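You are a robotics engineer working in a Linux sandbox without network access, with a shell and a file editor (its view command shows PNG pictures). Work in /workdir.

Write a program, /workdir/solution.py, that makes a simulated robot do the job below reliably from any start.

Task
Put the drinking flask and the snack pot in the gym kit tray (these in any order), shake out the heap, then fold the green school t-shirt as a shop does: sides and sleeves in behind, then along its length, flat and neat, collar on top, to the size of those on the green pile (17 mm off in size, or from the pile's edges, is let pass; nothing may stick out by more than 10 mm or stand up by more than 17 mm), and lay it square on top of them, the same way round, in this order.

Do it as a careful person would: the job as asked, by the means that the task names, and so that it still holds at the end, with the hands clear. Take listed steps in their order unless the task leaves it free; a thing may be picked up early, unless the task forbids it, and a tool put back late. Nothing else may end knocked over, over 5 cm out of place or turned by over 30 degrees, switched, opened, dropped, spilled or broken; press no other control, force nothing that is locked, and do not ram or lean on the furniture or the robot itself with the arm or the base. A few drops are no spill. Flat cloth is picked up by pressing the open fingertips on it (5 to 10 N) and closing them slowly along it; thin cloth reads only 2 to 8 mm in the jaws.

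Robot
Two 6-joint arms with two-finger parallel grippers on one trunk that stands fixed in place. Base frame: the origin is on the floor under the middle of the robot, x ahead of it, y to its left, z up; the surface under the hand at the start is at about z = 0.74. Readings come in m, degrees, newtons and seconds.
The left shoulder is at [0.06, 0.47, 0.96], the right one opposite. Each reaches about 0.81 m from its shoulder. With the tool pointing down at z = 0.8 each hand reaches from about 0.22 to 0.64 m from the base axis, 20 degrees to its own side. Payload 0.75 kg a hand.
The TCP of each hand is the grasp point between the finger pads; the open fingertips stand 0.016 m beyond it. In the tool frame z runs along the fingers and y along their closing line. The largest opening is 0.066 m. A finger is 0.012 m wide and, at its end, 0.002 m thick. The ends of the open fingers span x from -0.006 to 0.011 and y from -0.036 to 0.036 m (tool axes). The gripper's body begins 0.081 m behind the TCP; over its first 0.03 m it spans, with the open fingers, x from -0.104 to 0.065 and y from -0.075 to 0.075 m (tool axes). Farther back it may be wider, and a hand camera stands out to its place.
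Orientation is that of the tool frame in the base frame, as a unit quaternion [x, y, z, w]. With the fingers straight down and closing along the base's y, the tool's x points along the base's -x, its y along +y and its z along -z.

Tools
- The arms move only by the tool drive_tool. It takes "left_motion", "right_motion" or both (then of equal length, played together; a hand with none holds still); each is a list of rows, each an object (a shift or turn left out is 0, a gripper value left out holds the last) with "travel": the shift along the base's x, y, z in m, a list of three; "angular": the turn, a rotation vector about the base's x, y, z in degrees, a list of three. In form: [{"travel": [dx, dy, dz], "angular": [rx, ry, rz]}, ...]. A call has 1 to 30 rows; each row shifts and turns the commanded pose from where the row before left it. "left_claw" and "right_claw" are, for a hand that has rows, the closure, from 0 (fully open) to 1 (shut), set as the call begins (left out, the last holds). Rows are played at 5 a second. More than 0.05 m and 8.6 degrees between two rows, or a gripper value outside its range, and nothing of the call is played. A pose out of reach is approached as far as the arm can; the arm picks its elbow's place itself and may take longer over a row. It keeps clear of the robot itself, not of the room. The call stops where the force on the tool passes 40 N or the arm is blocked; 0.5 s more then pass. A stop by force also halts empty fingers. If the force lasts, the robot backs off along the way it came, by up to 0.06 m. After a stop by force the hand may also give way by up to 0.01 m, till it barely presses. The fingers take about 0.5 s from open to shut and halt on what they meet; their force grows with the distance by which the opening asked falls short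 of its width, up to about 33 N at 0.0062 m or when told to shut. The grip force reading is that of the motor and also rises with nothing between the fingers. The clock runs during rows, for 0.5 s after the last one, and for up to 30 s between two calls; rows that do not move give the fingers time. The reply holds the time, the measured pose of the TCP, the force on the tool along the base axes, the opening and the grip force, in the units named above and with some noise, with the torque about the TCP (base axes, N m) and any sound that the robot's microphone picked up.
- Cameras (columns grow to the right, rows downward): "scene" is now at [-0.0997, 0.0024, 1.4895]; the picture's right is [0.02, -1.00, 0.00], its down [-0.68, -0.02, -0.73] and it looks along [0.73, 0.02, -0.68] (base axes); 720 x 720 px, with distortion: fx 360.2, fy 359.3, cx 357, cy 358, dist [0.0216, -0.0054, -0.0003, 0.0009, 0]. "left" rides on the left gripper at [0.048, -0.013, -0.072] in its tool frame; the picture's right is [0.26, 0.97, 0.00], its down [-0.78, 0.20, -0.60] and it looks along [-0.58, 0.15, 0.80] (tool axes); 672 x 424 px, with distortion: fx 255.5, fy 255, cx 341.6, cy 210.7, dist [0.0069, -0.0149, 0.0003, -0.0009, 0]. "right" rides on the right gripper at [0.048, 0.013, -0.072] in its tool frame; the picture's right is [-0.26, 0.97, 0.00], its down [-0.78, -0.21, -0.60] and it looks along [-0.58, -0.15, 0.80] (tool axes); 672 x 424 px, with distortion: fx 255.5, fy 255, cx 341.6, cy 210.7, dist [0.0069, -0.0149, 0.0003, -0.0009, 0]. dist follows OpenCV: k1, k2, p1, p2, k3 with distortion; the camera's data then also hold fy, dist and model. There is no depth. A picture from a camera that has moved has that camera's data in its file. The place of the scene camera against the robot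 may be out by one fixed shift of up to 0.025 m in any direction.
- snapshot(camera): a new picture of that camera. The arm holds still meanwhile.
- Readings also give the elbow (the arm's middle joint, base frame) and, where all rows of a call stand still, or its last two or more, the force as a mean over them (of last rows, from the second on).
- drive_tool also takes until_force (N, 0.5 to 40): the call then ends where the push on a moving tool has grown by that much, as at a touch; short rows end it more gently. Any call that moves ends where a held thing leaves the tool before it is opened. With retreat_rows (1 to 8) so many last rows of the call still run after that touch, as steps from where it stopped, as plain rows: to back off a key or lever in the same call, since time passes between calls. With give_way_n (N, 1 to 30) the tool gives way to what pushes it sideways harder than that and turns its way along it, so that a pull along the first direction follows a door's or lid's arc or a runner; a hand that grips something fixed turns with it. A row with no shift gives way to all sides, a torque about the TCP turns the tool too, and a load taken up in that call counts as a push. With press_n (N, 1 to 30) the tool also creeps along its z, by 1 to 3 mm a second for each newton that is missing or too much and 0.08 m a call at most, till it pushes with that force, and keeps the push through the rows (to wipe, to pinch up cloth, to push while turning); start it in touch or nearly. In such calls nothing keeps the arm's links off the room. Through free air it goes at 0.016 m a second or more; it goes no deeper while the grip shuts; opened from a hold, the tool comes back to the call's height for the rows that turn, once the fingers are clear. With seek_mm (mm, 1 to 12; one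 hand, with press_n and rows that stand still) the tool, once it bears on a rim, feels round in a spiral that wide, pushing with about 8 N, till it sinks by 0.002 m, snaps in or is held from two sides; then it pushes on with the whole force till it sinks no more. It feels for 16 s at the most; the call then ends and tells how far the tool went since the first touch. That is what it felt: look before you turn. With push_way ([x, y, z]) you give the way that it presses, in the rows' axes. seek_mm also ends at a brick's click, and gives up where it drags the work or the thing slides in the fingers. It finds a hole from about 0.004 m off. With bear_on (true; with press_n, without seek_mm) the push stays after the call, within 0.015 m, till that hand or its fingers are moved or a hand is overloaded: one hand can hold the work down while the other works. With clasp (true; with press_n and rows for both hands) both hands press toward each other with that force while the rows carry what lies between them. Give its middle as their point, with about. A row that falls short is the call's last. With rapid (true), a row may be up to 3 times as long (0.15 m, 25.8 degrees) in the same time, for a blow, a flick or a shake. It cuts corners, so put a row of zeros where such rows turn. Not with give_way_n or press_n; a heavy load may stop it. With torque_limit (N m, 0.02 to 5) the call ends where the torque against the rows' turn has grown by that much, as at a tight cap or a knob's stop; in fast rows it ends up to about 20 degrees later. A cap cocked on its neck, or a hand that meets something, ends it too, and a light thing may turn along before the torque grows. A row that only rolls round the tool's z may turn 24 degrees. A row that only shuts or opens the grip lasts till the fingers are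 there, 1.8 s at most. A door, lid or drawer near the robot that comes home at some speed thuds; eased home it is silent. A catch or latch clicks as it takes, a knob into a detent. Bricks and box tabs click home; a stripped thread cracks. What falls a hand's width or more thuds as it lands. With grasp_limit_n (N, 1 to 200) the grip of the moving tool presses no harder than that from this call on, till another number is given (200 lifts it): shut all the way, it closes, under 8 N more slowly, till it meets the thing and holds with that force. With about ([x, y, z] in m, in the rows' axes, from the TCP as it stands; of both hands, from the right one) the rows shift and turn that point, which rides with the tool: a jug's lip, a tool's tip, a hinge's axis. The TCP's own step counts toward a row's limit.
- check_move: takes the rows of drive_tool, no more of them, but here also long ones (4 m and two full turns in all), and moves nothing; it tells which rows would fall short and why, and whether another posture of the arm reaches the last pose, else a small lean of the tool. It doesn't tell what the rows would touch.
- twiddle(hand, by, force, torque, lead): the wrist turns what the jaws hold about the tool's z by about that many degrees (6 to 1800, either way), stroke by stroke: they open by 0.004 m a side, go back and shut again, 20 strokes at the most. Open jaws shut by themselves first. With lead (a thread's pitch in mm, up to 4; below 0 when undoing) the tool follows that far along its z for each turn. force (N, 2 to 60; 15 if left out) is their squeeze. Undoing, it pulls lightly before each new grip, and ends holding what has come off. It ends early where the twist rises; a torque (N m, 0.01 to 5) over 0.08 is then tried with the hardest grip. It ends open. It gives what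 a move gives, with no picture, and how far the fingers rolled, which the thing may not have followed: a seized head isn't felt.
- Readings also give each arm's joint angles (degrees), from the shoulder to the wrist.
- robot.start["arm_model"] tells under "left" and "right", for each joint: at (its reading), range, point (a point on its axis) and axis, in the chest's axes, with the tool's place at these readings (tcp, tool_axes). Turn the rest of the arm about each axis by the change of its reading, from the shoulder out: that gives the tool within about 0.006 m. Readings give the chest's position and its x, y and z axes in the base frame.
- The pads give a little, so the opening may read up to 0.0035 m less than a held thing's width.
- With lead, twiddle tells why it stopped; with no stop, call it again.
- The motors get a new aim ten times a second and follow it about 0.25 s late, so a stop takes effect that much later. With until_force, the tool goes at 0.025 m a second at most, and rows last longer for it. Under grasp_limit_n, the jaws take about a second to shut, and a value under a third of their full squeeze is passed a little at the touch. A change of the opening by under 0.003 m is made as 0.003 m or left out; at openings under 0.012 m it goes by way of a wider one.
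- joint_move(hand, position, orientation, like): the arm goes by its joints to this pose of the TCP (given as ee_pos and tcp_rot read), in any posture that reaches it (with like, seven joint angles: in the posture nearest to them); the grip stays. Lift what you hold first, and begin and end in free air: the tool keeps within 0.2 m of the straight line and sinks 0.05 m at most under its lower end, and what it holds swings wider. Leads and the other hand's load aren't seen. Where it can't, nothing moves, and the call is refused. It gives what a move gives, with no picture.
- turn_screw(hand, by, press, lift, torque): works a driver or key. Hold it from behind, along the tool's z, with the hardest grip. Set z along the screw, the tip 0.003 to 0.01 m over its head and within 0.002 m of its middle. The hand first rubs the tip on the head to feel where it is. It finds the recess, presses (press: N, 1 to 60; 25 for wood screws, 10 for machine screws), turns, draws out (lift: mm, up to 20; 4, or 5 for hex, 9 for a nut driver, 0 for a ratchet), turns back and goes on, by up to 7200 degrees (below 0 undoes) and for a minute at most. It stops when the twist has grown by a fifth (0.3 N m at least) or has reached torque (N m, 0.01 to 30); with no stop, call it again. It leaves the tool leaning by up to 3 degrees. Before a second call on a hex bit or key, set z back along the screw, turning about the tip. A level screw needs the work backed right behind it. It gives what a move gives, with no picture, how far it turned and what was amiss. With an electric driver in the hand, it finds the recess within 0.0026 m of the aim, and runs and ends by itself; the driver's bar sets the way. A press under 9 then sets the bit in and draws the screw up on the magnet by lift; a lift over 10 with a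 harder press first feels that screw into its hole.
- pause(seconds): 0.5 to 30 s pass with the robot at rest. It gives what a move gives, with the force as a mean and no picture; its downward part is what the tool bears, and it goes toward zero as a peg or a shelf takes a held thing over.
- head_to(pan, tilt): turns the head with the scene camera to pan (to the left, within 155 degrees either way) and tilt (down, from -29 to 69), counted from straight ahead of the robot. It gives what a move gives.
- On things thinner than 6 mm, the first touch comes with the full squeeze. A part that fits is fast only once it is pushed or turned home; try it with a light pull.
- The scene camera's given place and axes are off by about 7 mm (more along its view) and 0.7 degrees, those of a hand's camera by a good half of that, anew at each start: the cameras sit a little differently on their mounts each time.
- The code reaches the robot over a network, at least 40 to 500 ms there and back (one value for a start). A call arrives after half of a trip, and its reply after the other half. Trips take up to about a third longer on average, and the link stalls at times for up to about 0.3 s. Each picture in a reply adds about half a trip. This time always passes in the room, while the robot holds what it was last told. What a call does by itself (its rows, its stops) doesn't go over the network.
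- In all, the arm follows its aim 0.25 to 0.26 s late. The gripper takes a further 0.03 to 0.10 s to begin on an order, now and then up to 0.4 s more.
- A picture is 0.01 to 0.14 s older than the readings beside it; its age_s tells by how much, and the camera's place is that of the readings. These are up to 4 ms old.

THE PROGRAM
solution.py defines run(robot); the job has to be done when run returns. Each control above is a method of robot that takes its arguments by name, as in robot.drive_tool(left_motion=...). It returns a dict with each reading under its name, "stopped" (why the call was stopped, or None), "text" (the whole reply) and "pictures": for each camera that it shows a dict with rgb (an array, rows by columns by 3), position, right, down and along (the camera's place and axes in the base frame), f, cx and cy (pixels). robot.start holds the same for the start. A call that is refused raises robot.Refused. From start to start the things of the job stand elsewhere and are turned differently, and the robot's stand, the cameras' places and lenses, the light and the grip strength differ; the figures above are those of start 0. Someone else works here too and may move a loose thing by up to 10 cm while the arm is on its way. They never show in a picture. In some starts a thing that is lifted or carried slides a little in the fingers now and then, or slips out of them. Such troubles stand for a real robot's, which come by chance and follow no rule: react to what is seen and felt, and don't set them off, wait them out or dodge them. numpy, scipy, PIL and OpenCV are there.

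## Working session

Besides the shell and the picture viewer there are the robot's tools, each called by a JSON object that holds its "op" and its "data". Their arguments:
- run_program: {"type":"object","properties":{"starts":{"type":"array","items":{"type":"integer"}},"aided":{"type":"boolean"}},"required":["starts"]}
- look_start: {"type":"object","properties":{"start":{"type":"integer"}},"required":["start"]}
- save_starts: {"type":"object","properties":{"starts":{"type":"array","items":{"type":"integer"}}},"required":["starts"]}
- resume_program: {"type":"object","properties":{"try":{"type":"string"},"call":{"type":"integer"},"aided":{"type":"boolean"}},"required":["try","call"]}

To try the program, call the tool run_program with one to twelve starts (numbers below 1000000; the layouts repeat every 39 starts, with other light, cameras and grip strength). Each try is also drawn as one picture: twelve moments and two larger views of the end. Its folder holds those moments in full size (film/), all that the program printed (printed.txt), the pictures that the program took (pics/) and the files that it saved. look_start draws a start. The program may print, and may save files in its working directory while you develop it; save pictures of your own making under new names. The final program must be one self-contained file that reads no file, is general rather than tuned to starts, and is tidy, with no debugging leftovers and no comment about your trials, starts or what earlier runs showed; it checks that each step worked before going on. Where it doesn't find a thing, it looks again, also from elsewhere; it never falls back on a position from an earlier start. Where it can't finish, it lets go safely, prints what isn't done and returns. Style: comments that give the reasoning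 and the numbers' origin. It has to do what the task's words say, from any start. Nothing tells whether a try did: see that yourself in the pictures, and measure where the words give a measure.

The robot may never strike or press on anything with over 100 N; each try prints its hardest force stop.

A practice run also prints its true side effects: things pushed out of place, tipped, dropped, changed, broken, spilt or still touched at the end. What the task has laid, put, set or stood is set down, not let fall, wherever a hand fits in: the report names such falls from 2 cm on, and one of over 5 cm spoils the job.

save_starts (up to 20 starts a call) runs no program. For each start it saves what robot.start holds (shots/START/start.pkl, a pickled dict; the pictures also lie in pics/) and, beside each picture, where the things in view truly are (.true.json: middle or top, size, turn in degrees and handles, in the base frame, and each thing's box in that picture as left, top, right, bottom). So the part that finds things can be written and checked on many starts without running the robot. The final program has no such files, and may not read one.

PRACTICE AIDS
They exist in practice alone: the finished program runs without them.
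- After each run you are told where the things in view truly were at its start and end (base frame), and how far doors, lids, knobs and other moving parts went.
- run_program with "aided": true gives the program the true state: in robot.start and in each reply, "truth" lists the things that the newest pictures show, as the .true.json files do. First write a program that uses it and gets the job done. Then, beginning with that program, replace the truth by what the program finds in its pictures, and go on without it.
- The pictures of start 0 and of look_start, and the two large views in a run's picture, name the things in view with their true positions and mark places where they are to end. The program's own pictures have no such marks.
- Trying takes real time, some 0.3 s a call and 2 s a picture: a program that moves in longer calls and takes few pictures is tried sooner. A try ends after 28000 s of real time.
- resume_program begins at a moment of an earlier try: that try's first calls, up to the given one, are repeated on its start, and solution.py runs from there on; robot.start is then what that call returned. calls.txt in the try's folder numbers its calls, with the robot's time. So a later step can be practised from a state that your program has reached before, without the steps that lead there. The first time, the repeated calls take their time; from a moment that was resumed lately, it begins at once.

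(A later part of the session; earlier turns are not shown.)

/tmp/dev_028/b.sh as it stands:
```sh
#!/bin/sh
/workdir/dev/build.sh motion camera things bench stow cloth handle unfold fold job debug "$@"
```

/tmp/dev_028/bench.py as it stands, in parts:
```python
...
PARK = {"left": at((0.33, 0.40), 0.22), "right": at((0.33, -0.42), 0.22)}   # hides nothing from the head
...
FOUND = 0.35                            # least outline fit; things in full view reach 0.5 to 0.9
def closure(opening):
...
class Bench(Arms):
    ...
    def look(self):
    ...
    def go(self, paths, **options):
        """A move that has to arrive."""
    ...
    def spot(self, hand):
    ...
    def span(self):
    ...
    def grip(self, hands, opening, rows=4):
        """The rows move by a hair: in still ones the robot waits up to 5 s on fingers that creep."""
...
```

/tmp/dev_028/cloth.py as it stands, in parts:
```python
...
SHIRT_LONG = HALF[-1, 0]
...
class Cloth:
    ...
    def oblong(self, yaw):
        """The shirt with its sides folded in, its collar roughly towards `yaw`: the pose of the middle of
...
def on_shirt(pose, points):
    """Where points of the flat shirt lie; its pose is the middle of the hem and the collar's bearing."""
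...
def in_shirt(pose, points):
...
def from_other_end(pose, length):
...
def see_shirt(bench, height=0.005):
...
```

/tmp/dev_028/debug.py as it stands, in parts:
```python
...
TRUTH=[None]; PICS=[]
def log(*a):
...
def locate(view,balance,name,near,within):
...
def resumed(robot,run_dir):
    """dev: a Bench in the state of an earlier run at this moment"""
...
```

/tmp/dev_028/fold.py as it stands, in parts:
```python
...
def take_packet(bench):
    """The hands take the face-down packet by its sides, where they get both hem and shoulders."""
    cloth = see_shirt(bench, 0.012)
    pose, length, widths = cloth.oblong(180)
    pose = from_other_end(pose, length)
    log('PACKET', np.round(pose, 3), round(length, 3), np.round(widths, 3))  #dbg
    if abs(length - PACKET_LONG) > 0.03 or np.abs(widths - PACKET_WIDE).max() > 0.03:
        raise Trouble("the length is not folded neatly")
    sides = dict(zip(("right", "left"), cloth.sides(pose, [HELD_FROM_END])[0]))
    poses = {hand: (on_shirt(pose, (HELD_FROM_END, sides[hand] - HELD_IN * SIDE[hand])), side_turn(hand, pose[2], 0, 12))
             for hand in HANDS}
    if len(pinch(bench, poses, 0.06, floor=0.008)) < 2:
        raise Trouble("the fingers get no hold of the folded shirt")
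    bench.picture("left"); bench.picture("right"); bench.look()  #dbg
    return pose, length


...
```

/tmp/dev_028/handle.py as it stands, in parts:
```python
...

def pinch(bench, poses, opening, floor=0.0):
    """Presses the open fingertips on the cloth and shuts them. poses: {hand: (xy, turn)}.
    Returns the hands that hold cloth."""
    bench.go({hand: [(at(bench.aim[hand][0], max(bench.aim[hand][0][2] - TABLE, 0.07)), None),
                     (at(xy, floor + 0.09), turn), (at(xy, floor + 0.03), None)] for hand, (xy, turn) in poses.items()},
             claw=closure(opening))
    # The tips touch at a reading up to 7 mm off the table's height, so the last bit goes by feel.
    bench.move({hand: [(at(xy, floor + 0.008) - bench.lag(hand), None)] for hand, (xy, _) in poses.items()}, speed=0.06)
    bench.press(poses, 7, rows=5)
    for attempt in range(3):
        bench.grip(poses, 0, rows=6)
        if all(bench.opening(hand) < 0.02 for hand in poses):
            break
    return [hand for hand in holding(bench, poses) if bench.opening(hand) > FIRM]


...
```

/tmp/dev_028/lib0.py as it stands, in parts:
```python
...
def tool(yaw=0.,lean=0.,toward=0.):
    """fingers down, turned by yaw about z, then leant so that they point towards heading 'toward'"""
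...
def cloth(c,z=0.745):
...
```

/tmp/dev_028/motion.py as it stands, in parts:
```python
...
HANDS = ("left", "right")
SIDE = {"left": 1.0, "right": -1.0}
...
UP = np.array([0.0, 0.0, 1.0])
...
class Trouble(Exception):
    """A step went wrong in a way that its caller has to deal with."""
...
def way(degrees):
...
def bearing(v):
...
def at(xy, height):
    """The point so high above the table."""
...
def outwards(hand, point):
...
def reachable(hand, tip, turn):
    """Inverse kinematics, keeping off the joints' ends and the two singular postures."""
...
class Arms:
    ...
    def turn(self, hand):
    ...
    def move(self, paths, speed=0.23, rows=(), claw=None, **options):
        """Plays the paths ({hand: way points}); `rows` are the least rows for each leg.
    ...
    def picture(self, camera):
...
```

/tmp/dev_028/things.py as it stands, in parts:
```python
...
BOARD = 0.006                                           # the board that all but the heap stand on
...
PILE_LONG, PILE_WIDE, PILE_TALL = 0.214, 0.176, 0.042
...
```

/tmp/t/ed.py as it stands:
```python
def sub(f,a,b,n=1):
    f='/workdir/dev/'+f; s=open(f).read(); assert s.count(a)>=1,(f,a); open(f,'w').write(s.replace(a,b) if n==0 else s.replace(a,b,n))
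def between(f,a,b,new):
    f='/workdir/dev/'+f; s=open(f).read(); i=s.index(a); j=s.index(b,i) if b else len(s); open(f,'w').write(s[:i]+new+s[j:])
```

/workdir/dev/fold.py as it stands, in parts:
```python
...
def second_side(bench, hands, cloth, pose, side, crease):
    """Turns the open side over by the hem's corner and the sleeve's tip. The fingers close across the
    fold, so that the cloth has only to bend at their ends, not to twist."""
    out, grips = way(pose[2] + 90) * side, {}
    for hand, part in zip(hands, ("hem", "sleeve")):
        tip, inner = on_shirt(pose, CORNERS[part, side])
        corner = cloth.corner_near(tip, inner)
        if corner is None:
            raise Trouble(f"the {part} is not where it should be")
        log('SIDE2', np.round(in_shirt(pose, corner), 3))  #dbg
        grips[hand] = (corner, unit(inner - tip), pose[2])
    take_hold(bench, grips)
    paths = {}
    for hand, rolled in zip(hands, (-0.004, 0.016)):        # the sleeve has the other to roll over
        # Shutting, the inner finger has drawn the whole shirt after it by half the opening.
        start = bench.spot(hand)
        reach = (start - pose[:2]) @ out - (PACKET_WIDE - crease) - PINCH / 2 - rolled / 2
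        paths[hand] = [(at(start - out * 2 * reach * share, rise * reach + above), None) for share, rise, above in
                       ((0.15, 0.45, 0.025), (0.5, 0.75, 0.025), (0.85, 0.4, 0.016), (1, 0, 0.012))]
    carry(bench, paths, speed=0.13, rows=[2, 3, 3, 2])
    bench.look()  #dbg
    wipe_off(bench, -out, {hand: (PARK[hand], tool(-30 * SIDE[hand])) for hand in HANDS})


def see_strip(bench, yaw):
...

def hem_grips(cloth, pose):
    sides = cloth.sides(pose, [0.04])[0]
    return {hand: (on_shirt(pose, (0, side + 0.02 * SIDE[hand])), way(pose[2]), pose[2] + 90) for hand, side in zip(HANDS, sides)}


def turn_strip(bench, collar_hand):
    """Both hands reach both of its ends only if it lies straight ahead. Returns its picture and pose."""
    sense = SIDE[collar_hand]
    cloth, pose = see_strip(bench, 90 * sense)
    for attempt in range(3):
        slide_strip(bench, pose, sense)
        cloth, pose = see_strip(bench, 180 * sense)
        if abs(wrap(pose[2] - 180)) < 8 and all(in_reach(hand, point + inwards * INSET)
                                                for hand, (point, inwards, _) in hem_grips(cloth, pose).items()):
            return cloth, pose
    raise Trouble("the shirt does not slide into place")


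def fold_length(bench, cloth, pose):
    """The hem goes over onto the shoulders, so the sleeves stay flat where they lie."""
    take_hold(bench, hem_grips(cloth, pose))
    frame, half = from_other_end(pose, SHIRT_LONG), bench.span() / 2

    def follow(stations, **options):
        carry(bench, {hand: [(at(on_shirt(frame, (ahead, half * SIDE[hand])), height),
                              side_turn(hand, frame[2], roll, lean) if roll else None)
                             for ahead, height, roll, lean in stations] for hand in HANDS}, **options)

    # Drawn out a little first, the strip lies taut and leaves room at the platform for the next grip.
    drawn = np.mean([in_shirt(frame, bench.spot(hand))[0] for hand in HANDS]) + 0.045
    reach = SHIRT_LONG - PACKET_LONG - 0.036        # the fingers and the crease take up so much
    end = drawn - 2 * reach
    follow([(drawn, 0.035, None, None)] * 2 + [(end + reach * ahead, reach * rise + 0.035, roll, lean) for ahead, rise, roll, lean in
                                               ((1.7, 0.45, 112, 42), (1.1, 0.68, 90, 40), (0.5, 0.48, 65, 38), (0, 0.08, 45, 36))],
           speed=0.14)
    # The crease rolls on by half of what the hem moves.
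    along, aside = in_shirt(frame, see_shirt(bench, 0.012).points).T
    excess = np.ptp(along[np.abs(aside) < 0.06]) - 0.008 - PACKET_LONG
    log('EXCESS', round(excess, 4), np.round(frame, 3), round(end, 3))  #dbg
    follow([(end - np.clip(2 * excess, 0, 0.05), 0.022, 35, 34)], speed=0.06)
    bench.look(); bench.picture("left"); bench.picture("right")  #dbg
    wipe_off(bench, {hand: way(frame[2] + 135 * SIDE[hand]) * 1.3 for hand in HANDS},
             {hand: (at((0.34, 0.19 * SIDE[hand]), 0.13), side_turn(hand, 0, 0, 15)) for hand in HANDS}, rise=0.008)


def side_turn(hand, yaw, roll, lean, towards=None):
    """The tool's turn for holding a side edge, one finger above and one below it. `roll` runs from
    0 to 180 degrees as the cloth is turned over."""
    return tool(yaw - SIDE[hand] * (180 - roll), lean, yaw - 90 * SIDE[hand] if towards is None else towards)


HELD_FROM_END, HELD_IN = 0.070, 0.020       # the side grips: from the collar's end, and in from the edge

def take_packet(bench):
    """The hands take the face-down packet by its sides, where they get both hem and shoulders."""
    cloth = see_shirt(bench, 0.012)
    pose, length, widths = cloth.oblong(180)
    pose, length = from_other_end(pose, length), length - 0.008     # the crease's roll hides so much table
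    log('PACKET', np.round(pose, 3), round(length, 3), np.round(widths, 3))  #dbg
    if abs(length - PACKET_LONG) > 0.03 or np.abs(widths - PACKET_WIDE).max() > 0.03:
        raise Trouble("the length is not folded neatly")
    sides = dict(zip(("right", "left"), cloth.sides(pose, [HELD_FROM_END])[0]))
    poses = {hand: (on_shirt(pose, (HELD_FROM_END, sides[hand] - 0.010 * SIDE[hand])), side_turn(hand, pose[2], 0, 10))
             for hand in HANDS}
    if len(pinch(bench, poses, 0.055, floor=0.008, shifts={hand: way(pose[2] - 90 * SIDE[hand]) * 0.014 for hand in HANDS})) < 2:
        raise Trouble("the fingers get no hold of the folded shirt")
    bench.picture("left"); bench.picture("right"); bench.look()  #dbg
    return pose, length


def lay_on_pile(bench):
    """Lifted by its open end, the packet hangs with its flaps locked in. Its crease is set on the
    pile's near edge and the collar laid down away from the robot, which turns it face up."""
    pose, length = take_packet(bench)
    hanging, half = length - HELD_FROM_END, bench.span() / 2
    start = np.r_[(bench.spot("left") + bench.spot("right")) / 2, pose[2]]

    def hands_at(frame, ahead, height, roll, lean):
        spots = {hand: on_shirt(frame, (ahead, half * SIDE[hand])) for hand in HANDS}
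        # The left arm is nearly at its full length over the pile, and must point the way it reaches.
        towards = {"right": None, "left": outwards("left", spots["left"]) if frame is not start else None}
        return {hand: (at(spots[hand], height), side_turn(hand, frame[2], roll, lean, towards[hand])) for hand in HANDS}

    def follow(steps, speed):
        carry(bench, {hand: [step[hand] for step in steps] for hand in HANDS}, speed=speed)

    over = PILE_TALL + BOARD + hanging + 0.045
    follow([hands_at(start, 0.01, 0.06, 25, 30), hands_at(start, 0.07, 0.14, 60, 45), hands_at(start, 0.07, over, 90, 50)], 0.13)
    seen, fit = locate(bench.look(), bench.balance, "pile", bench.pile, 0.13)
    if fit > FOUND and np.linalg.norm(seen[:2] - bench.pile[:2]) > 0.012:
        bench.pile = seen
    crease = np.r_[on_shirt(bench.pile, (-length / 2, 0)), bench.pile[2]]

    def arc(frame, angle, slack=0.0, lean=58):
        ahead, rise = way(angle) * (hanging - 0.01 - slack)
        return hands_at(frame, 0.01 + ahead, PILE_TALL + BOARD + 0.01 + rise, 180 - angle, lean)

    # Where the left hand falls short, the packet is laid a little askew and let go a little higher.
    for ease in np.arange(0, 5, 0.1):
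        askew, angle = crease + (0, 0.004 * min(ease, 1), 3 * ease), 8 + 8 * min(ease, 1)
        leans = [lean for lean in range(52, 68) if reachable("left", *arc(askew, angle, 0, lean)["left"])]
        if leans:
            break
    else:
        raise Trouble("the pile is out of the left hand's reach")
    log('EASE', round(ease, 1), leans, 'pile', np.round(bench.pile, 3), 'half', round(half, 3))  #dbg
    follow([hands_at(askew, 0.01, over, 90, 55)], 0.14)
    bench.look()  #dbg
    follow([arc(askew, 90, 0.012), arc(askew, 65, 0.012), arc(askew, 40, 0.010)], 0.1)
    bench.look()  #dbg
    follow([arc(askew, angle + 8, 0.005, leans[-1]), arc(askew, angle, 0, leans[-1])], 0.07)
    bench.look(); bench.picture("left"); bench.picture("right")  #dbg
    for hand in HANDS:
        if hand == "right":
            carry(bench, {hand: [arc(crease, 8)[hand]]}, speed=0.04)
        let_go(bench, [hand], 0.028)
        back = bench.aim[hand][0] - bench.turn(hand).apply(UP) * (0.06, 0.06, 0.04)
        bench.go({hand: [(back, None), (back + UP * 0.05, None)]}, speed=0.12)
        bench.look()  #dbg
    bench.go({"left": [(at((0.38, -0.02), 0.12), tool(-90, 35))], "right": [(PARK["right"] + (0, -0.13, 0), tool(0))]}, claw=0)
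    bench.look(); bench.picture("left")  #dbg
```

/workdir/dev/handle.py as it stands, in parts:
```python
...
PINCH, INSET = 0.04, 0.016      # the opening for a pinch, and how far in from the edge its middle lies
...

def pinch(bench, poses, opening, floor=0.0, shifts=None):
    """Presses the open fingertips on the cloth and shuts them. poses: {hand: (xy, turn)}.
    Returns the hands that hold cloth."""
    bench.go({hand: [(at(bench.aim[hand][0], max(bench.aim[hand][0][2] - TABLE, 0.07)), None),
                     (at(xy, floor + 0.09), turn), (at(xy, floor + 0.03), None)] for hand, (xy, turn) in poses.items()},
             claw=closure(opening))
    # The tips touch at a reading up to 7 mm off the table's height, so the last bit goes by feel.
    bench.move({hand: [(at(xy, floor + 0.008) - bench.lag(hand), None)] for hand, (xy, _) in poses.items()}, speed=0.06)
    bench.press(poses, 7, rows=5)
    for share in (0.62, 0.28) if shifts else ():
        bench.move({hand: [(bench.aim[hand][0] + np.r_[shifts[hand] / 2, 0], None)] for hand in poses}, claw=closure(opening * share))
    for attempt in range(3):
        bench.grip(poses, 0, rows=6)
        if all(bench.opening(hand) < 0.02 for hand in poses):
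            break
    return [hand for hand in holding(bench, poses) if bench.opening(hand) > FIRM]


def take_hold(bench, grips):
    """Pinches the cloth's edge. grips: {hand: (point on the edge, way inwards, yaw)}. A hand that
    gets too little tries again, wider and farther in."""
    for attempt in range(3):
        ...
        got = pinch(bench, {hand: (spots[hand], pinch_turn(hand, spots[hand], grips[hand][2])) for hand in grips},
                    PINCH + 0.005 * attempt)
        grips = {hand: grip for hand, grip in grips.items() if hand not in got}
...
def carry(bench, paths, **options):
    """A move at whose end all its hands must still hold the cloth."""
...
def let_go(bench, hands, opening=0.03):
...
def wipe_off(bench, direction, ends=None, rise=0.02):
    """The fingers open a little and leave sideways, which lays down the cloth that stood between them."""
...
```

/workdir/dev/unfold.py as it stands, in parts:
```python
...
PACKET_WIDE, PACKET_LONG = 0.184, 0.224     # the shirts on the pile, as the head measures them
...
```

```bash
cd /workdir; python3 - <<'E'
exec(open('/tmp/t/ed.py').read())
sub('handle.py','def take_hold(bench, grips):','def take_hold(bench, grips, opening=PINCH):')
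sub('handle.py','                    PINCH + 0.005 * attempt)','                    opening + 0.005 * attempt)')
between('fold.py','def hem_grips','def turn_strip','''VARIANT = [0]  #dbg
def hem_grips(cloth, pose):
    """The outer finger starts on the table beyond the corner, or it would gather only the flap."""
    sides, grips = cloth.sides(pose, [0.03])[0], {}
    for hand, side in zip(HANDS, sides):
        inwards = way(pose[2] + 45 * SIDE[hand])
        grips[hand] = (on_shirt(pose, (0, side)) - inwards * 0.002, inwards, bearing(inwards) + 90)
        if VARIANT[0]: inwards = way(pose[2] + 80 * SIDE[hand]); grips[hand] = (on_shirt(pose, (0.018, side)) - inwards * 0.004, inwards, bearing(inwards) + 90)  #dbg
    return grips


''')
sub('fold.py','''    take_hold(bench, hem_grips(cloth, pose))
    frame, half = from_other_end(pose, SHIRT_LONG), bench.span() / 2
''','''    take_hold(bench, hem_grips(cloth, pose), 0.05)
    bench.look(); bench.picture("left"); bench.picture("right")  #dbg
    frame, half = from_other_end(pose, SHIRT_LONG), np.ptp(cloth.sides(pose, [0.03])) / 2 - 0.007
''')
sub('fold.py','((1.7, 0.45, 112, 42), (1.1, 0.68, 90, 40), (0.5, 0.48, 65, 38), (0, 0.08, 45, 36))]','((1.7, 0.45, 118, 42), (1.1, 0.68, 90, 40), (0.5, 0.48, 62, 38), (0, 0.08, 40 - 15 * VARIANT[0], 36))]')
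sub('fold.py','0.022, 35, 34)','0.022, 35 - 20 * VARIANT[0], 34)')
sub('fold.py','''    bench.look(); bench.picture("left"); bench.picture("right")  #dbg
    wipe_off(bench, {hand: way(frame[2] + 135''','''    bench.look()  #dbg
    wipe_off(bench, {hand: way(frame[2] + 135''')
sub('fold.py','* 0.014 for hand in HANDS})) < 2','* 0.010 for hand in HANDS})) < 2')
sub('fold.py','''    cloth = see_shirt(bench, 0.012)
    pose, length, widths = cloth.oblong(180)
    pose, length = from_other_end(pose, length), length - 0.008     # the crease's roll hides so much table''','''    cloth = see_shirt(bench, 0.012)
    pose, length, widths = cloth.oblong(180)
    pose, length = from_other_end(pose, length), length - 0.008     # the crease's roll hides so much table''')
sub('fold.py','''    bench.picture("left"); bench.picture("right"); bench.look()  #dbg
    return pose, length''','''    return pose, length, sides["left"] - sides["right"]''')
between('fold.py','def lay_on_pile',None,'''def lay_on_pile(bench):
    """Lifted by its open end, the packet hangs with its flaps locked in. Its crease is set on the
    pile's near edge and the collar laid down away from the robot, which turns it face up."""
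    pose, length, width = take_packet(bench)
    hanging, half = length - HELD_FROM_END, width / 2 - 0.010
    start = np.r_[(bench.spot("left") + bench.spot("right")) / 2, pose[2]]

    def hands_at(frame, ahead, height, roll, lean):
        spots = {hand: on_shirt(frame, (ahead, half * SIDE[hand])) for hand in HANDS}
        # The left arm is nearly at its full length over the pile, and must point the way it reaches.
        towards = {"right": None, "left": outwards("left", spots["left"]) if frame is not start else None}
        return {hand: (at(spots[hand], height), side_turn(hand, frame[2], roll, lean, towards[hand])) for hand in HANDS}

    def follow(steps, speed, hands=HANDS):
        carry(bench, {hand: [step[hand] for step in steps] for hand in hands}, speed=speed)

    over = PILE_TALL + BOARD + hanging + 0.045
    follow([hands_at(start, 0, 0.025, 5, 20), hands_at(start, 0.015, 0.07, 30, 35), hands_at(start, 0.07, 0.14, 70, 45),
            hands_at(start, 0.07, over, 95, 50)], 0.13)
    seen, fit = locate(bench.look(), bench.balance, "pile", bench.pile, 0.13)
    if fit > FOUND and np.linalg.norm(seen[:2] - bench.pile[:2]) > 0.012:
        bench.pile = seen
    crease = np.r_[on_shirt(bench.pile, (0.008 - length / 2, 0)), bench.pile[2]]

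    def arc(angle, lean=58):
        ahead, rise = way(angle) * (hanging - 0.01 - 0.012 * min(angle / 45, 1))
        return hands_at(crease, 0.01 + ahead, PILE_TALL + BOARD + 0.01 + rise, min(195 - angle, 180), lean)

    # The left hand lets go where its reach ends, and the right one lays the rest alone.
    ends = [(angle, lean) for angle in range(8 + 34 * VARIANT[0], 61, 2) for lean in range(70, 51, -1) if reachable("left", *arc(angle, lean)["left"])]
    if not ends:
        raise Trouble("the pile is out of the left hand's reach")
    angle, lean = ends[0]
    log('END', angle, lean, 'pile', np.round(bench.pile, 3), 'half', round(half, 3))  #dbg
    follow([hands_at(crease, 0.01, over, 100, 55)] + [arc(angle + (90 - angle) * share, lean) for share in (1, 0.7, 0.4, 0.15, 0)], 0.12)
    bench.look()  #dbg
    for hand in HANDS:
        if hand == "right" and angle > 8:
            follow([arc(angle / 2 + 4), arc(8)], 0.08, [hand])
            bench.look()  #dbg
        let_go(bench, [hand], 0.028)
        back = bench.aim[hand][0] - bench.turn(hand).apply(UP) * (0.06, 0.06, 0.04)
        bench.go({hand: [(back, None), (back + UP * 0.05, None)]}, speed=0.12)
        bench.look()  #dbg
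    bench.go({"left": [(at((0.38, -0.02), 0.12), tool(-90, 35))], "right": [(PARK["right"] + (0, -0.13, 0), tool(0))]}, claw=0)
    bench.look(); bench.picture("left")  #dbg
''')
E
cat > dev/e1.py <<'E'

def pile_truth(tag):
    for t in TRUTH[0] or []:
        if t['name']=='green school t-shirt': log(tag,'shirt',t['centre'],t['corners'],t['top_z'])
    log(tag,'pile',[(t['centre'],t['yaw']) for t in TRUTH[0] or [] if t['name']=='folded green t-shirt'])
@guarded
def run(robot):
    try: os.mkdir('/tmp/t/lock')
    except OSError: VARIANT[0]=1
    log('VARIANT',VARIANT)
    b=resumed(robot,'028_start46')
    fold_length(b,*see_strip(b,180))
    lay_on_pile(b); pile_truth('END')
E
dev/b.sh e1; python3 /tmp/t/d3.py 2>&1 | tail -8; sed 's/^b.pile=.*/&; solution.VARIANT[0]=1/' /tmp/t/d3.py > /tmp/t/d4.py; python3 /tmp/t/d4.py 2>&1 | tail -8; rmdir /tmp/t/lock
```

```text
ok turn2
ok fold_length
ok pile
ok turn2
ok fold_length
ok pile
ok again
ok again
ok turn2
ok fold_length
ok pile
ok turn2
ok fold_length
ok pile
ok again
ok again
rmdir: failed to remove '/tmp/t/lock': No such file or directory
```

{"op": "resume_program", "data": {"try": "028_start46", "call": 101, "aided": true}}

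```text
start 46: the program ran to its end; ended at 208 s after 22 calls; force stops 0; side effects: gym tee is still touched; picture: runs/030_start46/film.png
truly, at the start (base frame, m): drinking flask middle [0.66, -0.222, 0.797], turned -91.0 degrees; gym tray top [0.615, -0.348, 0.75], turned -91.0 degrees; snack pot middle [0.572, -0.22, 0.762], turned -91.0 degrees; green school t-shirt middle [0.46, 0.163, 0.774], its own corners (two of the hem, then the upper outer ends) [[0.467, 0.207, 0.741], [0.487, 0.157, 0.742], [0.469, 0.047, 0.741], [0.402, 0.203, 0.741]], the middle of its top edge [0.459, 0.133, 0.796], 18% lying open; folded green t-shirt middle [0.378, -0.295, 0.777], turned -90.0 degrees; folded green t-shirt middle [0.388, -0.293, 0.756], turned -93.0 degrees; pile board middle [0.478, -0.293, 0.743], turned -91.0 degrees; gym kit tray middle [0.615, -0.348, 0.761], turned -91.0 degrees
truly, at the end (base frame, m): drinking flask middle [0.649, -0.321, 0.801], turned -91.0 degrees; gym tray top [0.614, -0.348, 0.75], turned -91.0 degrees; snack pot middle [0.596, -0.353, 0.766], turned -88.0 degrees; green school t-shirt middle [0.335, 0.002, 0.78], its own corners (two of the hem, then the upper outer ends) [[0.263, 0.051, 0.759], [0.315, -0.068, 0.935], [0.346, 0.074, 0.763], [0.305, -0.016, 0.771]], the middle of its top edge [0.286, 0.107, 0.746], 28% lying open; folded green t-shirt middle [0.378, -0.296, 0.777], turned -90.0 degrees; folded green t-shirt middle [0.388, -0.293, 0.756], turned -93.0 degrees; pile board middle [0.478, -0.293, 0.743], turned -91.0 degrees; gym kit tray middle [0.614, -0.348, 0.761], turned -91.0 degrees
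ERR Trouble('a move was stopped: stopped in row 15 (left hand): the held thing left the tool; the comman
```

{"op": "resume_program", "data": {"try": "028_start46", "call": 101, "aided": true}}

```text
start 46: the program ran to its end; ended at 192 s after 11 calls; force stops 0; side effects: gym tee is still touched; picture: runs/031_start46/film.png
truly, at the start (base frame, m): drinking flask middle [0.66, -0.222, 0.797], turned -91.0 degrees; gym tray top [0.615, -0.348, 0.75], turned -91.0 degrees; snack pot middle [0.572, -0.22, 0.762], turned -91.0 degrees; green school t-shirt middle [0.46, 0.163, 0.774], its own corners (two of the hem, then the upper outer ends) [[0.467, 0.207, 0.741], [0.487, 0.157, 0.742], [0.469, 0.047, 0.741], [0.402, 0.203, 0.741]], the middle of its top edge [0.459, 0.133, 0.796], 18% lying open; folded green t-shirt middle [0.378, -0.295, 0.777], turned -90.0 degrees; folded green t-shirt middle [0.388, -0.293, 0.756], turned -93.0 degrees; pile board middle [0.478, -0.293, 0.743], turned -91.0 degrees; gym kit tray middle [0.615, -0.348, 0.761], turned -91.0 degrees
truly, at the end (base frame, m): drinking flask middle [0.649, -0.321, 0.801], turned -91.0 degrees; gym tray top [0.614, -0.348, 0.75], turned -91.0 degrees; snack pot middle [0.596, -0.353, 0.766], turned -88.0 degrees; green school t-shirt middle [0.345, 0.003, 0.754], its own corners (two of the hem, then the upper outer ends) [[0.264, 0.074, 0.75], [0.288, -0.088, 0.755], [0.31, 0.043, 0.753], [0.315, -0.048, 0.756]], the middle of its top edge [0.225, -0.004, 0.742], 31% lying open; folded green t-shirt middle [0.388, -0.293, 0.756], turned -93.0 degrees; folded green t-shirt middle [0.378, -0.296, 0.777], turned -90.0 degrees; pile board middle [0.478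, -0.293, 0.743], turned -91.0 degrees; gym kit tray middle [0.614, -0.348, 0.761], turned -91.0 degrees
ERR Trouble('a move was stopped: out of reach')
```

```bash
cd /workdir; for r in 030 031; do cut -c1-260 runs/${r}_start46/log.txt | sed 's/  */ /g' | grep -v "^ File\|^ ~\|^ [a-z_]*(" ; done; python3 - <<'E'
from PIL import Image
import re
im=Image.new('RGB',(2000,1500))
for j,r in enumerate(('030','031')):
    d=f'/workdir/runs/{r}_start46/'
    F=re.findall(r'pic (\d+_\w+.png)',open(d+'log.txt').read())
    for k,f in enumerate([f for f in F if 'scene' in f][1:5]):
        im.paste(Image.open(d+'pics/'+f).crop((280,345,410,495)).resize((433,500),Image.LANCZOS),(450*k,500*j))
    for k,f in enumerate([f for f in F if 'scene' not in f][:2]):
        im.paste(Image.open(d+'pics/'+f).crop((130,0,560,424)).resize((490,483),Image.LANCZOS),(1000*j+500*k,1005))
im.save('/tmp/o.png')
E
```

```text
VARIANT [0]
resume at 176.6 ['arm_model', 'chest axes', 'chest position', 'clock']
 pic 129_scene.png [[0.627, 0.03, 0.758], [0.615, -0.049, 0.756], [0.299, 0.048, 0.753], [0.299, -0.043, 0.758]] [0.21, 0.007, 0.742] open 0.54 top 0.764
STRIP [ 0.622 0. 178.852] 0.407 [0.184 0.192 0.194 0.19 0.188 0.188 0.186]
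[ 22|179.3] pinch L [0.613 0.082 0.767] e=[-1 2 -3] l=26 F=[ 2 -2 3] w=50.0 R [ 0.608 -0.082 0.773] e=[-3 0 3] l=24 F=[2 1 3] w=50.0
[ 29|180.6] pinch L [0.612 0.083 0.746] e=[-2 3 -5] l=25 F=[-16 10 7] w=50.0 R [ 0.607 -0.082 0.75 ] e=[-6 0 6] l=24 F=[-3 -2 6] w=50.0
[ 38|182.2] press L [0.615 0.081 0.746] e=[ 1 1 -5] l=26 F=[-6 4 8] w=50.0 R [ 0.61 -0.081 0.75 ] e=[-4 1 5] l=25 F=[-5 -2 9] w=50.0
[ 50|184.0] grip L [0.613 0.075 0.746] e=[-2 -4 5] l=26 F=[0 0 7] w=2.7 R [ 0.61 -0.077 0.75 ] e=[-4 5 6] l=25 F=[-13 -8 8] w=4.8
 pic 134_scene.png [[0.645, 0.041, 0.76], [0.629, -0.058, 0.755], [0.31, 0.052, 0.753], [0.309, -0.039, 0.758]] [0.219, 0.011, 0.742] open 0.54 top 0.764
 pic 135_left.png
 pic 136_right.png
[ 92|188.7] fold_length L [0.337 0.094 0.785] e=[-1 3 -3] l=34 F=[ 6 -6 -6] w=2.7 R [ 0.328 -0.08 0.782] e=[-6 -2 -6] l=35 F=[ 6 5 -5] w=4.1
 pic 138_scene.png [[0.311, 0.056, 0.795], [0.295, -0.069, 0.779], [0.346, 0.057, 0.751], [0.342, -0.036, 0.751]] [0.257, 0.016, 0.742] open 0.31 top 0.799
EXCESS 0.0214 [ 0.202 0.009 -1.148] 0.134
[ 106|190.5] fold_length L [0.296 0.096 0.761] e=[ 1 5 -1] l=33 F=[ 5 -3 -3] w=2.7 R [ 0.288 -0.08 0.76 ] e=[-3 -3 -2] l=33 F=[ 5 5 -4] w=4.4
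 pic 140_scene.png [[0.262, 0.063, 0.766], [0.256, -0.067, 0.758], [0.316, 0.057, 0.751], [0.31, -0.035, 0.751]] [0.227, 0.018, 0.742] open 0.31 top 0.785
[ 117|191.8] grip L [0.294 0.096 0.76 ] e=[-1 5 -1] l=32 F=[ 2 -1 -1] w=15.6 R [ 0.288 -0.08 0.76 ] e=[-4 -3 -1] l=34 F=[2 1 1] w=16.3
[ 126|194.0] wipe_off L [0.337 0.193 0.864] e=[-3 3 -6] l=13 F=[ 0 -1 -7] w=15.6 R [ 0.333 -0.195 0.861] e=[-7 -5 -9] l=14 F=[ 1 0 -6] w=16.3
 pic 143_scene.png [[0.258, 0.064, 0.755], [0.254, -0.066, 0.753], [0.316, 0.057, 0.751], [0.311, -0.035, 0.752]] [0.227, 0.018, 0.742] open 0.31 top 0.777
PACKET [0.216 0.01 0. ] 0.229 [0.202 0.204 0.206 0.208 0.21 0.208 0.202]
[ 131|196.6] pinch L [0.288 0.106 0.785] e=[2 3 7] l=8 F=[ 2 -1 4] w=54.7 R [ 0.286 -0.086 0.78 ] e=[ 0 -1 2] l=9 F=[2 1 3] w=55.4
[ 135|197.7] pinch L [0.286 0.104 0.756] e=[2 4 6] l=8 F=[ 1 -2 4] w=54.7 R [ 0.284 -0.086 0.757] e=[-2 -2 2] l=9 F=[0 1 4] w=55.4
[ 147|199.3] press L [0.286 0.103 0.744] e=[ 2 3 -6] l=8 F=[-2 4 16] w=55.1 R [ 0.285 -0.086 0.744] e=[ -2 -2 -10] l=9 F=[-2 -3 12] w=55.8
[ 162|200.6] pinch L [0.287 0.098 0.742] e=[3 3 4] l=9 F=[-5 8 11] w=34.3 R [ 0.285 -0.08 0.745] e=[-2 -1 6] l=10 F=[-4 -8 10] w=34.3
[ 176|201.9] pinch L [0.287 0.091 0.744] e=[3 1 6] l=9 F=[-4 6 12] w=15.6 R [ 0.284 -0.073 0.746] e=[-2 1 7] l=10 F=[-4 -6 11] w=15.0
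[ 197|203.7] grip L [0.287 0.088 0.745] e=[ 3 -2 7] l=9 F=[-4 6 13] w=8.8 R [ 0.284 -0.071 0.746] e=[-2 3 8] l=10 F=[-2 -2 11] w=6.1
[ 240|207.7] lay_on_pile L [0.353 0.107 0.932] e=[0 0 0] l=47 F=[ 0 2 -1] w=0.0 R [ 0.348 -0.087 0.933] e=[0 0 0] l=48 F=[-3 -1 0] w=3.4 stopped in row 15 (left hand): the held thing left the tool; the commanded pose is now the measured one
Traceback (most recent call last):
<run_path>.Trouble: a move was stopped: stopped in row 15 (left hand): the held thing left the tool; the commanded pose is now the measured one

VARIANT [1]
resume at 176.6 ['arm_model', 'chest axes', 'chest position', 'clock']
 pic 129_scene.png [[0.627, 0.03, 0.758], [0.615, -0.049, 0.756], [0.299, 0.048, 0.753], [0.299, -0.043, 0.758]] [0.21, 0.007, 0.742] open 0.54 top 0.764
STRIP [ 0.622 0. 178.852] 0.407 [0.184 0.192 0.194 0.19 0.188 0.188 0.186]
[ 18|179.4] pinch L [0.602 0.079 0.766] e=[-1 0 -4] l=26 F=[ 1 -2 3] w=50.0 R [ 0.597 -0.079 0.773] e=[-4 0 3] l=26 F=[-1 -1 3] w=50.0
[ 22|180.5] pinch L [0.601 0.08 0.745] e=[-4 1 -6] l=25 F=[-14 11 6] w=50.0 R [ 0.597 -0.08 0.75 ] e=[-7 0 5] l=26 F=[-11 -9 6] w=50.0
[ 32|182.1] press L [0.604 0.078 0.744] e=[-1 -1 -7] l=26 F=[-13 10 10] w=50.0 R [ 0.599 -0.079 0.749] e=[-5 1 4] l=27 F=[-11 -8 10] w=49.6
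[ 46|183.9] grip L [0.604 0.074 0.744] e=[-1 -5 6] l=27 F=[-5 3 8] w=5.1 R [ 0.599 -0.076 0.749] e=[-5 4 6] l=27 F=[-10 -8 7] w=3.7
 pic 134_scene.png [[0.63, 0.047, 0.765], [0.608, -0.067, 0.762], [0.3, 0.048, 0.753], [0.3, -0.043, 0.758]] [0.21, 0.007, 0.742] open 0.53 top 0.767
 pic 135_left.png
 pic 136_right.png
[ 86|189.8] fold_length L [0.326 0.095 0.784] e=[-2 5 -4] l=34 F=[ 6 -5 -5] w=4.8 R [ 0.321 -0.081 0.783] e=[-4 -3 -5] l=35 F=[ 5 4 -3] w=2.7
 pic 138_scene.png [[0.292, 0.083, 0.759], [0.315, -0.091, 0.757], [0.335, 0.046, 0.752], [0.341, -0.045, 0.757]] [0.249, -0.002, 0.742] open 0.31 top 0.799
EXCESS 0.022 [ 0.202 0.009 -1.148] 0.125
[ 99|191.5] fold_length L [0.289 0.095 0.764] e=[0 0 0] l=31 F=[ 5 -3 -1] w=4.8 R [ 0.279 -0.079 0.764] e=[0 0 0] l=30 F=[ 3 4 -2] w=2.7 left hand out of reach, approached as far as the arm can: row 5 (row 5: joint 6 at its end (1 is at the shoulder); shor
Traceback (most recent call last):
<run_path>.Trouble: a move was stopped: out of reach
```

View /tmp/o.png

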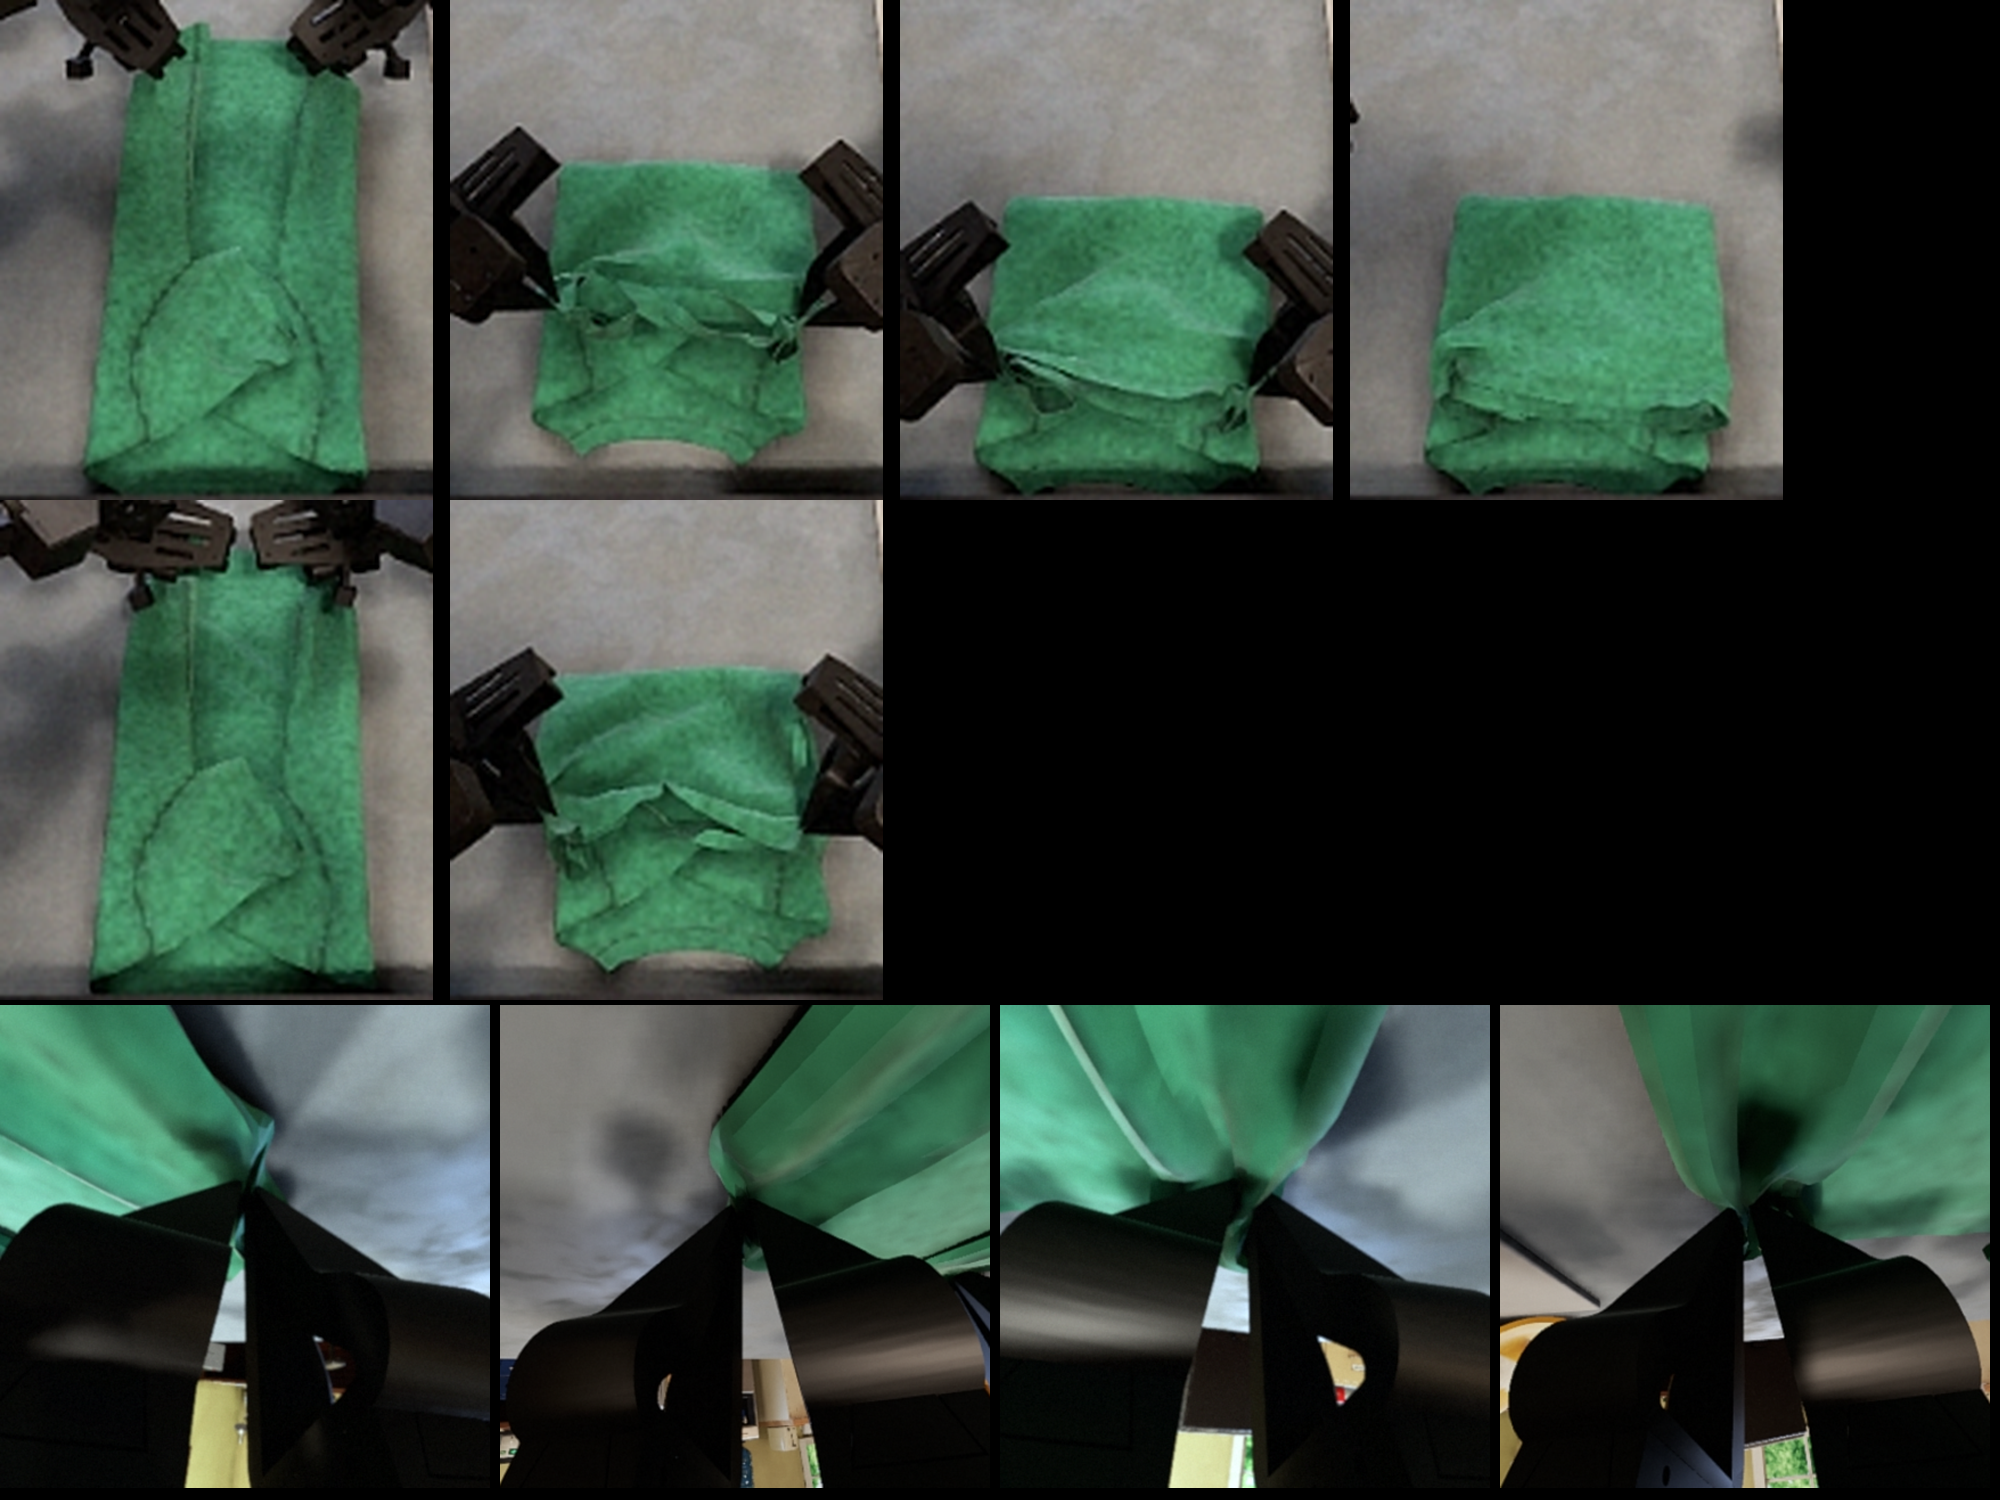

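```bash
cd /workdir; grep -o "out of reach.*" runs/031_start46/log.txt | head -1 | cut -c1-600; python3 - <<'E'
exec(open('/tmp/t/ed.py').read())
sub('fold.py','''        if VARIANT[0]: inwards = way(pose[2] + 80 * SIDE[hand]); grips[hand] = (on_shirt(pose, (0.018, side)) - inwards * 0.004, inwards, bearing(inwards) + 90)  #dbg
''','')
between('fold.py','def fold_length','def side_turn','''def fold_length(bench, cloth, pose):
    """The hem goes over onto the shoulders, so the sleeves stay flat where they lie."""
    take_hold(bench, hem_grips(cloth, pose), 0.05)
    # Held nearly as wide as it lies, the hem does not sag, and its plies stay together.
    frame, half = from_other_end(pose, SHIRT_LONG), np.ptp(cloth.sides(pose, [0.03])) / 2 - 0.011
    # Drawn out a little first, the strip lies taut and leaves room at the platform for the next grip.
    drawn = np.mean([in_shirt(frame, bench.spot(hand))[0] for hand in HANDS]) + 0.05
    end = drawn - 2 * (SHIRT_LONG - PACKET_LONG - 0.016)        # the grip and the crease take up the rest
    # The hem comes down steeply, as it would drag the lower half along once it lay on it.
    # Its last centimetre does just that, which smooths it.
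    stations = [(drawn, 0.035, 135, 30)] * 2 + [(end + ahead, *rest) for ahead, *rest in (
        (0.31, 0.11, 118, 42), (0.19, 0.16, 90, 40), (0.075, 0.135, 62, 38), (0.022, 0.07, 45, 36), (0, 0.025, 40, 34), (-0.012, 0.02, 38, 34))]
    carry(bench, {hand: [(at(on_shirt(frame, (ahead, half * SIDE[hand])), height),
                          side_turn(hand, frame[2], roll, lean) if ahead < drawn else None)
                         for ahead, height, roll, lean in stations] for hand in HANDS}, speed=0.14)
    bench.look()  #dbg
    wipe_off(bench, {hand: way(frame[2] + 150 * SIDE[hand]) * 1.3 for hand in HANDS},
             {hand: (at((0.34, 0.19 * SIDE[hand]), 0.13), side_turn(hand, 0, 0, 15)) for hand in HANDS}, rise=0.008)


''')
sub('fold.py','HELD_FROM_END, HELD_IN = 0.070, 0.020','HELD_FROM_END, HELD_IN = 0.062, 0.018')
sub('fold.py','sides[hand] - 0.010 * SIDE[hand]','sides[hand] - HELD_IN * SIDE[hand]')
sub('fold.py','0.055, floor=0.008, shifts={hand: way(pose[2] - 90 * SIDE[hand]) * 0.010 for hand in HANDS})) < 2','0.058, floor=0.008)) < 2')
sub('fold.py','side_turn(hand, pose[2], 0, 10))','side_turn(hand, pose[2], 0, 9))')
sub('fold.py','''    return pose, length, sides["left"] - sides["right"]''','''    bench.look()  #dbg
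    return pose, length''')
sub('fold.py','pose, length, width = take_packet(bench)','pose, length = take_packet(bench)')
sub('fold.py','width / 2 - 0.010','bench.span() / 2 + 0.001')
sub('fold.py','8 + 34 * VARIANT[0]','8 + 38 * VARIANT[0]')
sub('handle.py','floor=0.0, shifts=None):','floor=0.0):')
sub('handle.py','''    for share in (0.62, 0.28) if shifts else ():
        bench.move({hand: [(bench.aim[hand][0] + np.r_[shifts[hand] / 2, 0], None)] for hand in poses}, claw=closure(opening * share))
''','')
E
sed -i 's/^    try: os.mkdir.*/    VARIANT[0]=1/; /^    except OSError/d' dev/e1.py; dev/b.sh e1; python3 /tmp/t/d4.py 2>&1 | tail -8
```

```text
out of reach, approached as far as the arm can: row 5 (row 5: joint 6 at its end (1 is at the shoulder); short by 0.005 m and 2.0 degrees)
ok turn2
ok fold_length
ok pile
ok turn2
ok fold_length
ok pile
ok again
ok again
```

{"op": "resume_program", "data": {"try": "028_start46", "call": 101, "aided": true}}

```text
start 46: the program ran to its end; ended at 221 s after 30 calls; force stops 0; side effects: none; picture: runs/032_start46/film.png
truly, at the start (base frame, m): drinking flask middle [0.66, -0.222, 0.797], turned -91.0 degrees; gym tray top [0.615, -0.348, 0.75], turned -91.0 degrees; snack pot middle [0.572, -0.22, 0.762], turned -91.0 degrees; green school t-shirt middle [0.46, 0.163, 0.774], its own corners (two of the hem, then the upper outer ends) [[0.467, 0.207, 0.741], [0.487, 0.157, 0.742], [0.469, 0.047, 0.741], [0.402, 0.203, 0.741]], the middle of its top edge [0.459, 0.133, 0.796], 18% lying open; folded green t-shirt middle [0.378, -0.295, 0.777], turned -90.0 degrees; folded green t-shirt middle [0.388, -0.293, 0.756], turned -93.0 degrees; pile board middle [0.478, -0.293, 0.743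], turned -91.0 degrees; gym kit tray middle [0.615, -0.348, 0.761], turned -91.0 degrees
truly, at the end (base frame, m): drinking flask middle [0.649, -0.321, 0.801], turned -91.0 degrees; gym tray top [0.614, -0.348, 0.75], turned -91.0 degrees; snack pot middle [0.596, -0.353, 0.766], turned -88.0 degrees; green school t-shirt middle [0.351, -0.315, 0.8], its own corners (two of the hem, then the upper outer ends) [[0.452, -0.31, 0.798], [0.456, -0.423, 0.762], [0.358, -0.277, 0.798], [0.347, -0.353, 0.793]], the middle of its top edge [0.424, -0.314, 0.828], 27% lying open; folded green t-shirt middle [0.378, -0.296, 0.777], turned -90.0 degrees; folded green t-shirt middle [0.388, -0.293, 0.756], turned -93.0 degrees; pile board middle [0.478, -0.293, 0.743], turned -91.0 degrees; gym kit tray middle [0.614, -0.348, 0.761], turned -91.0 degrees
```

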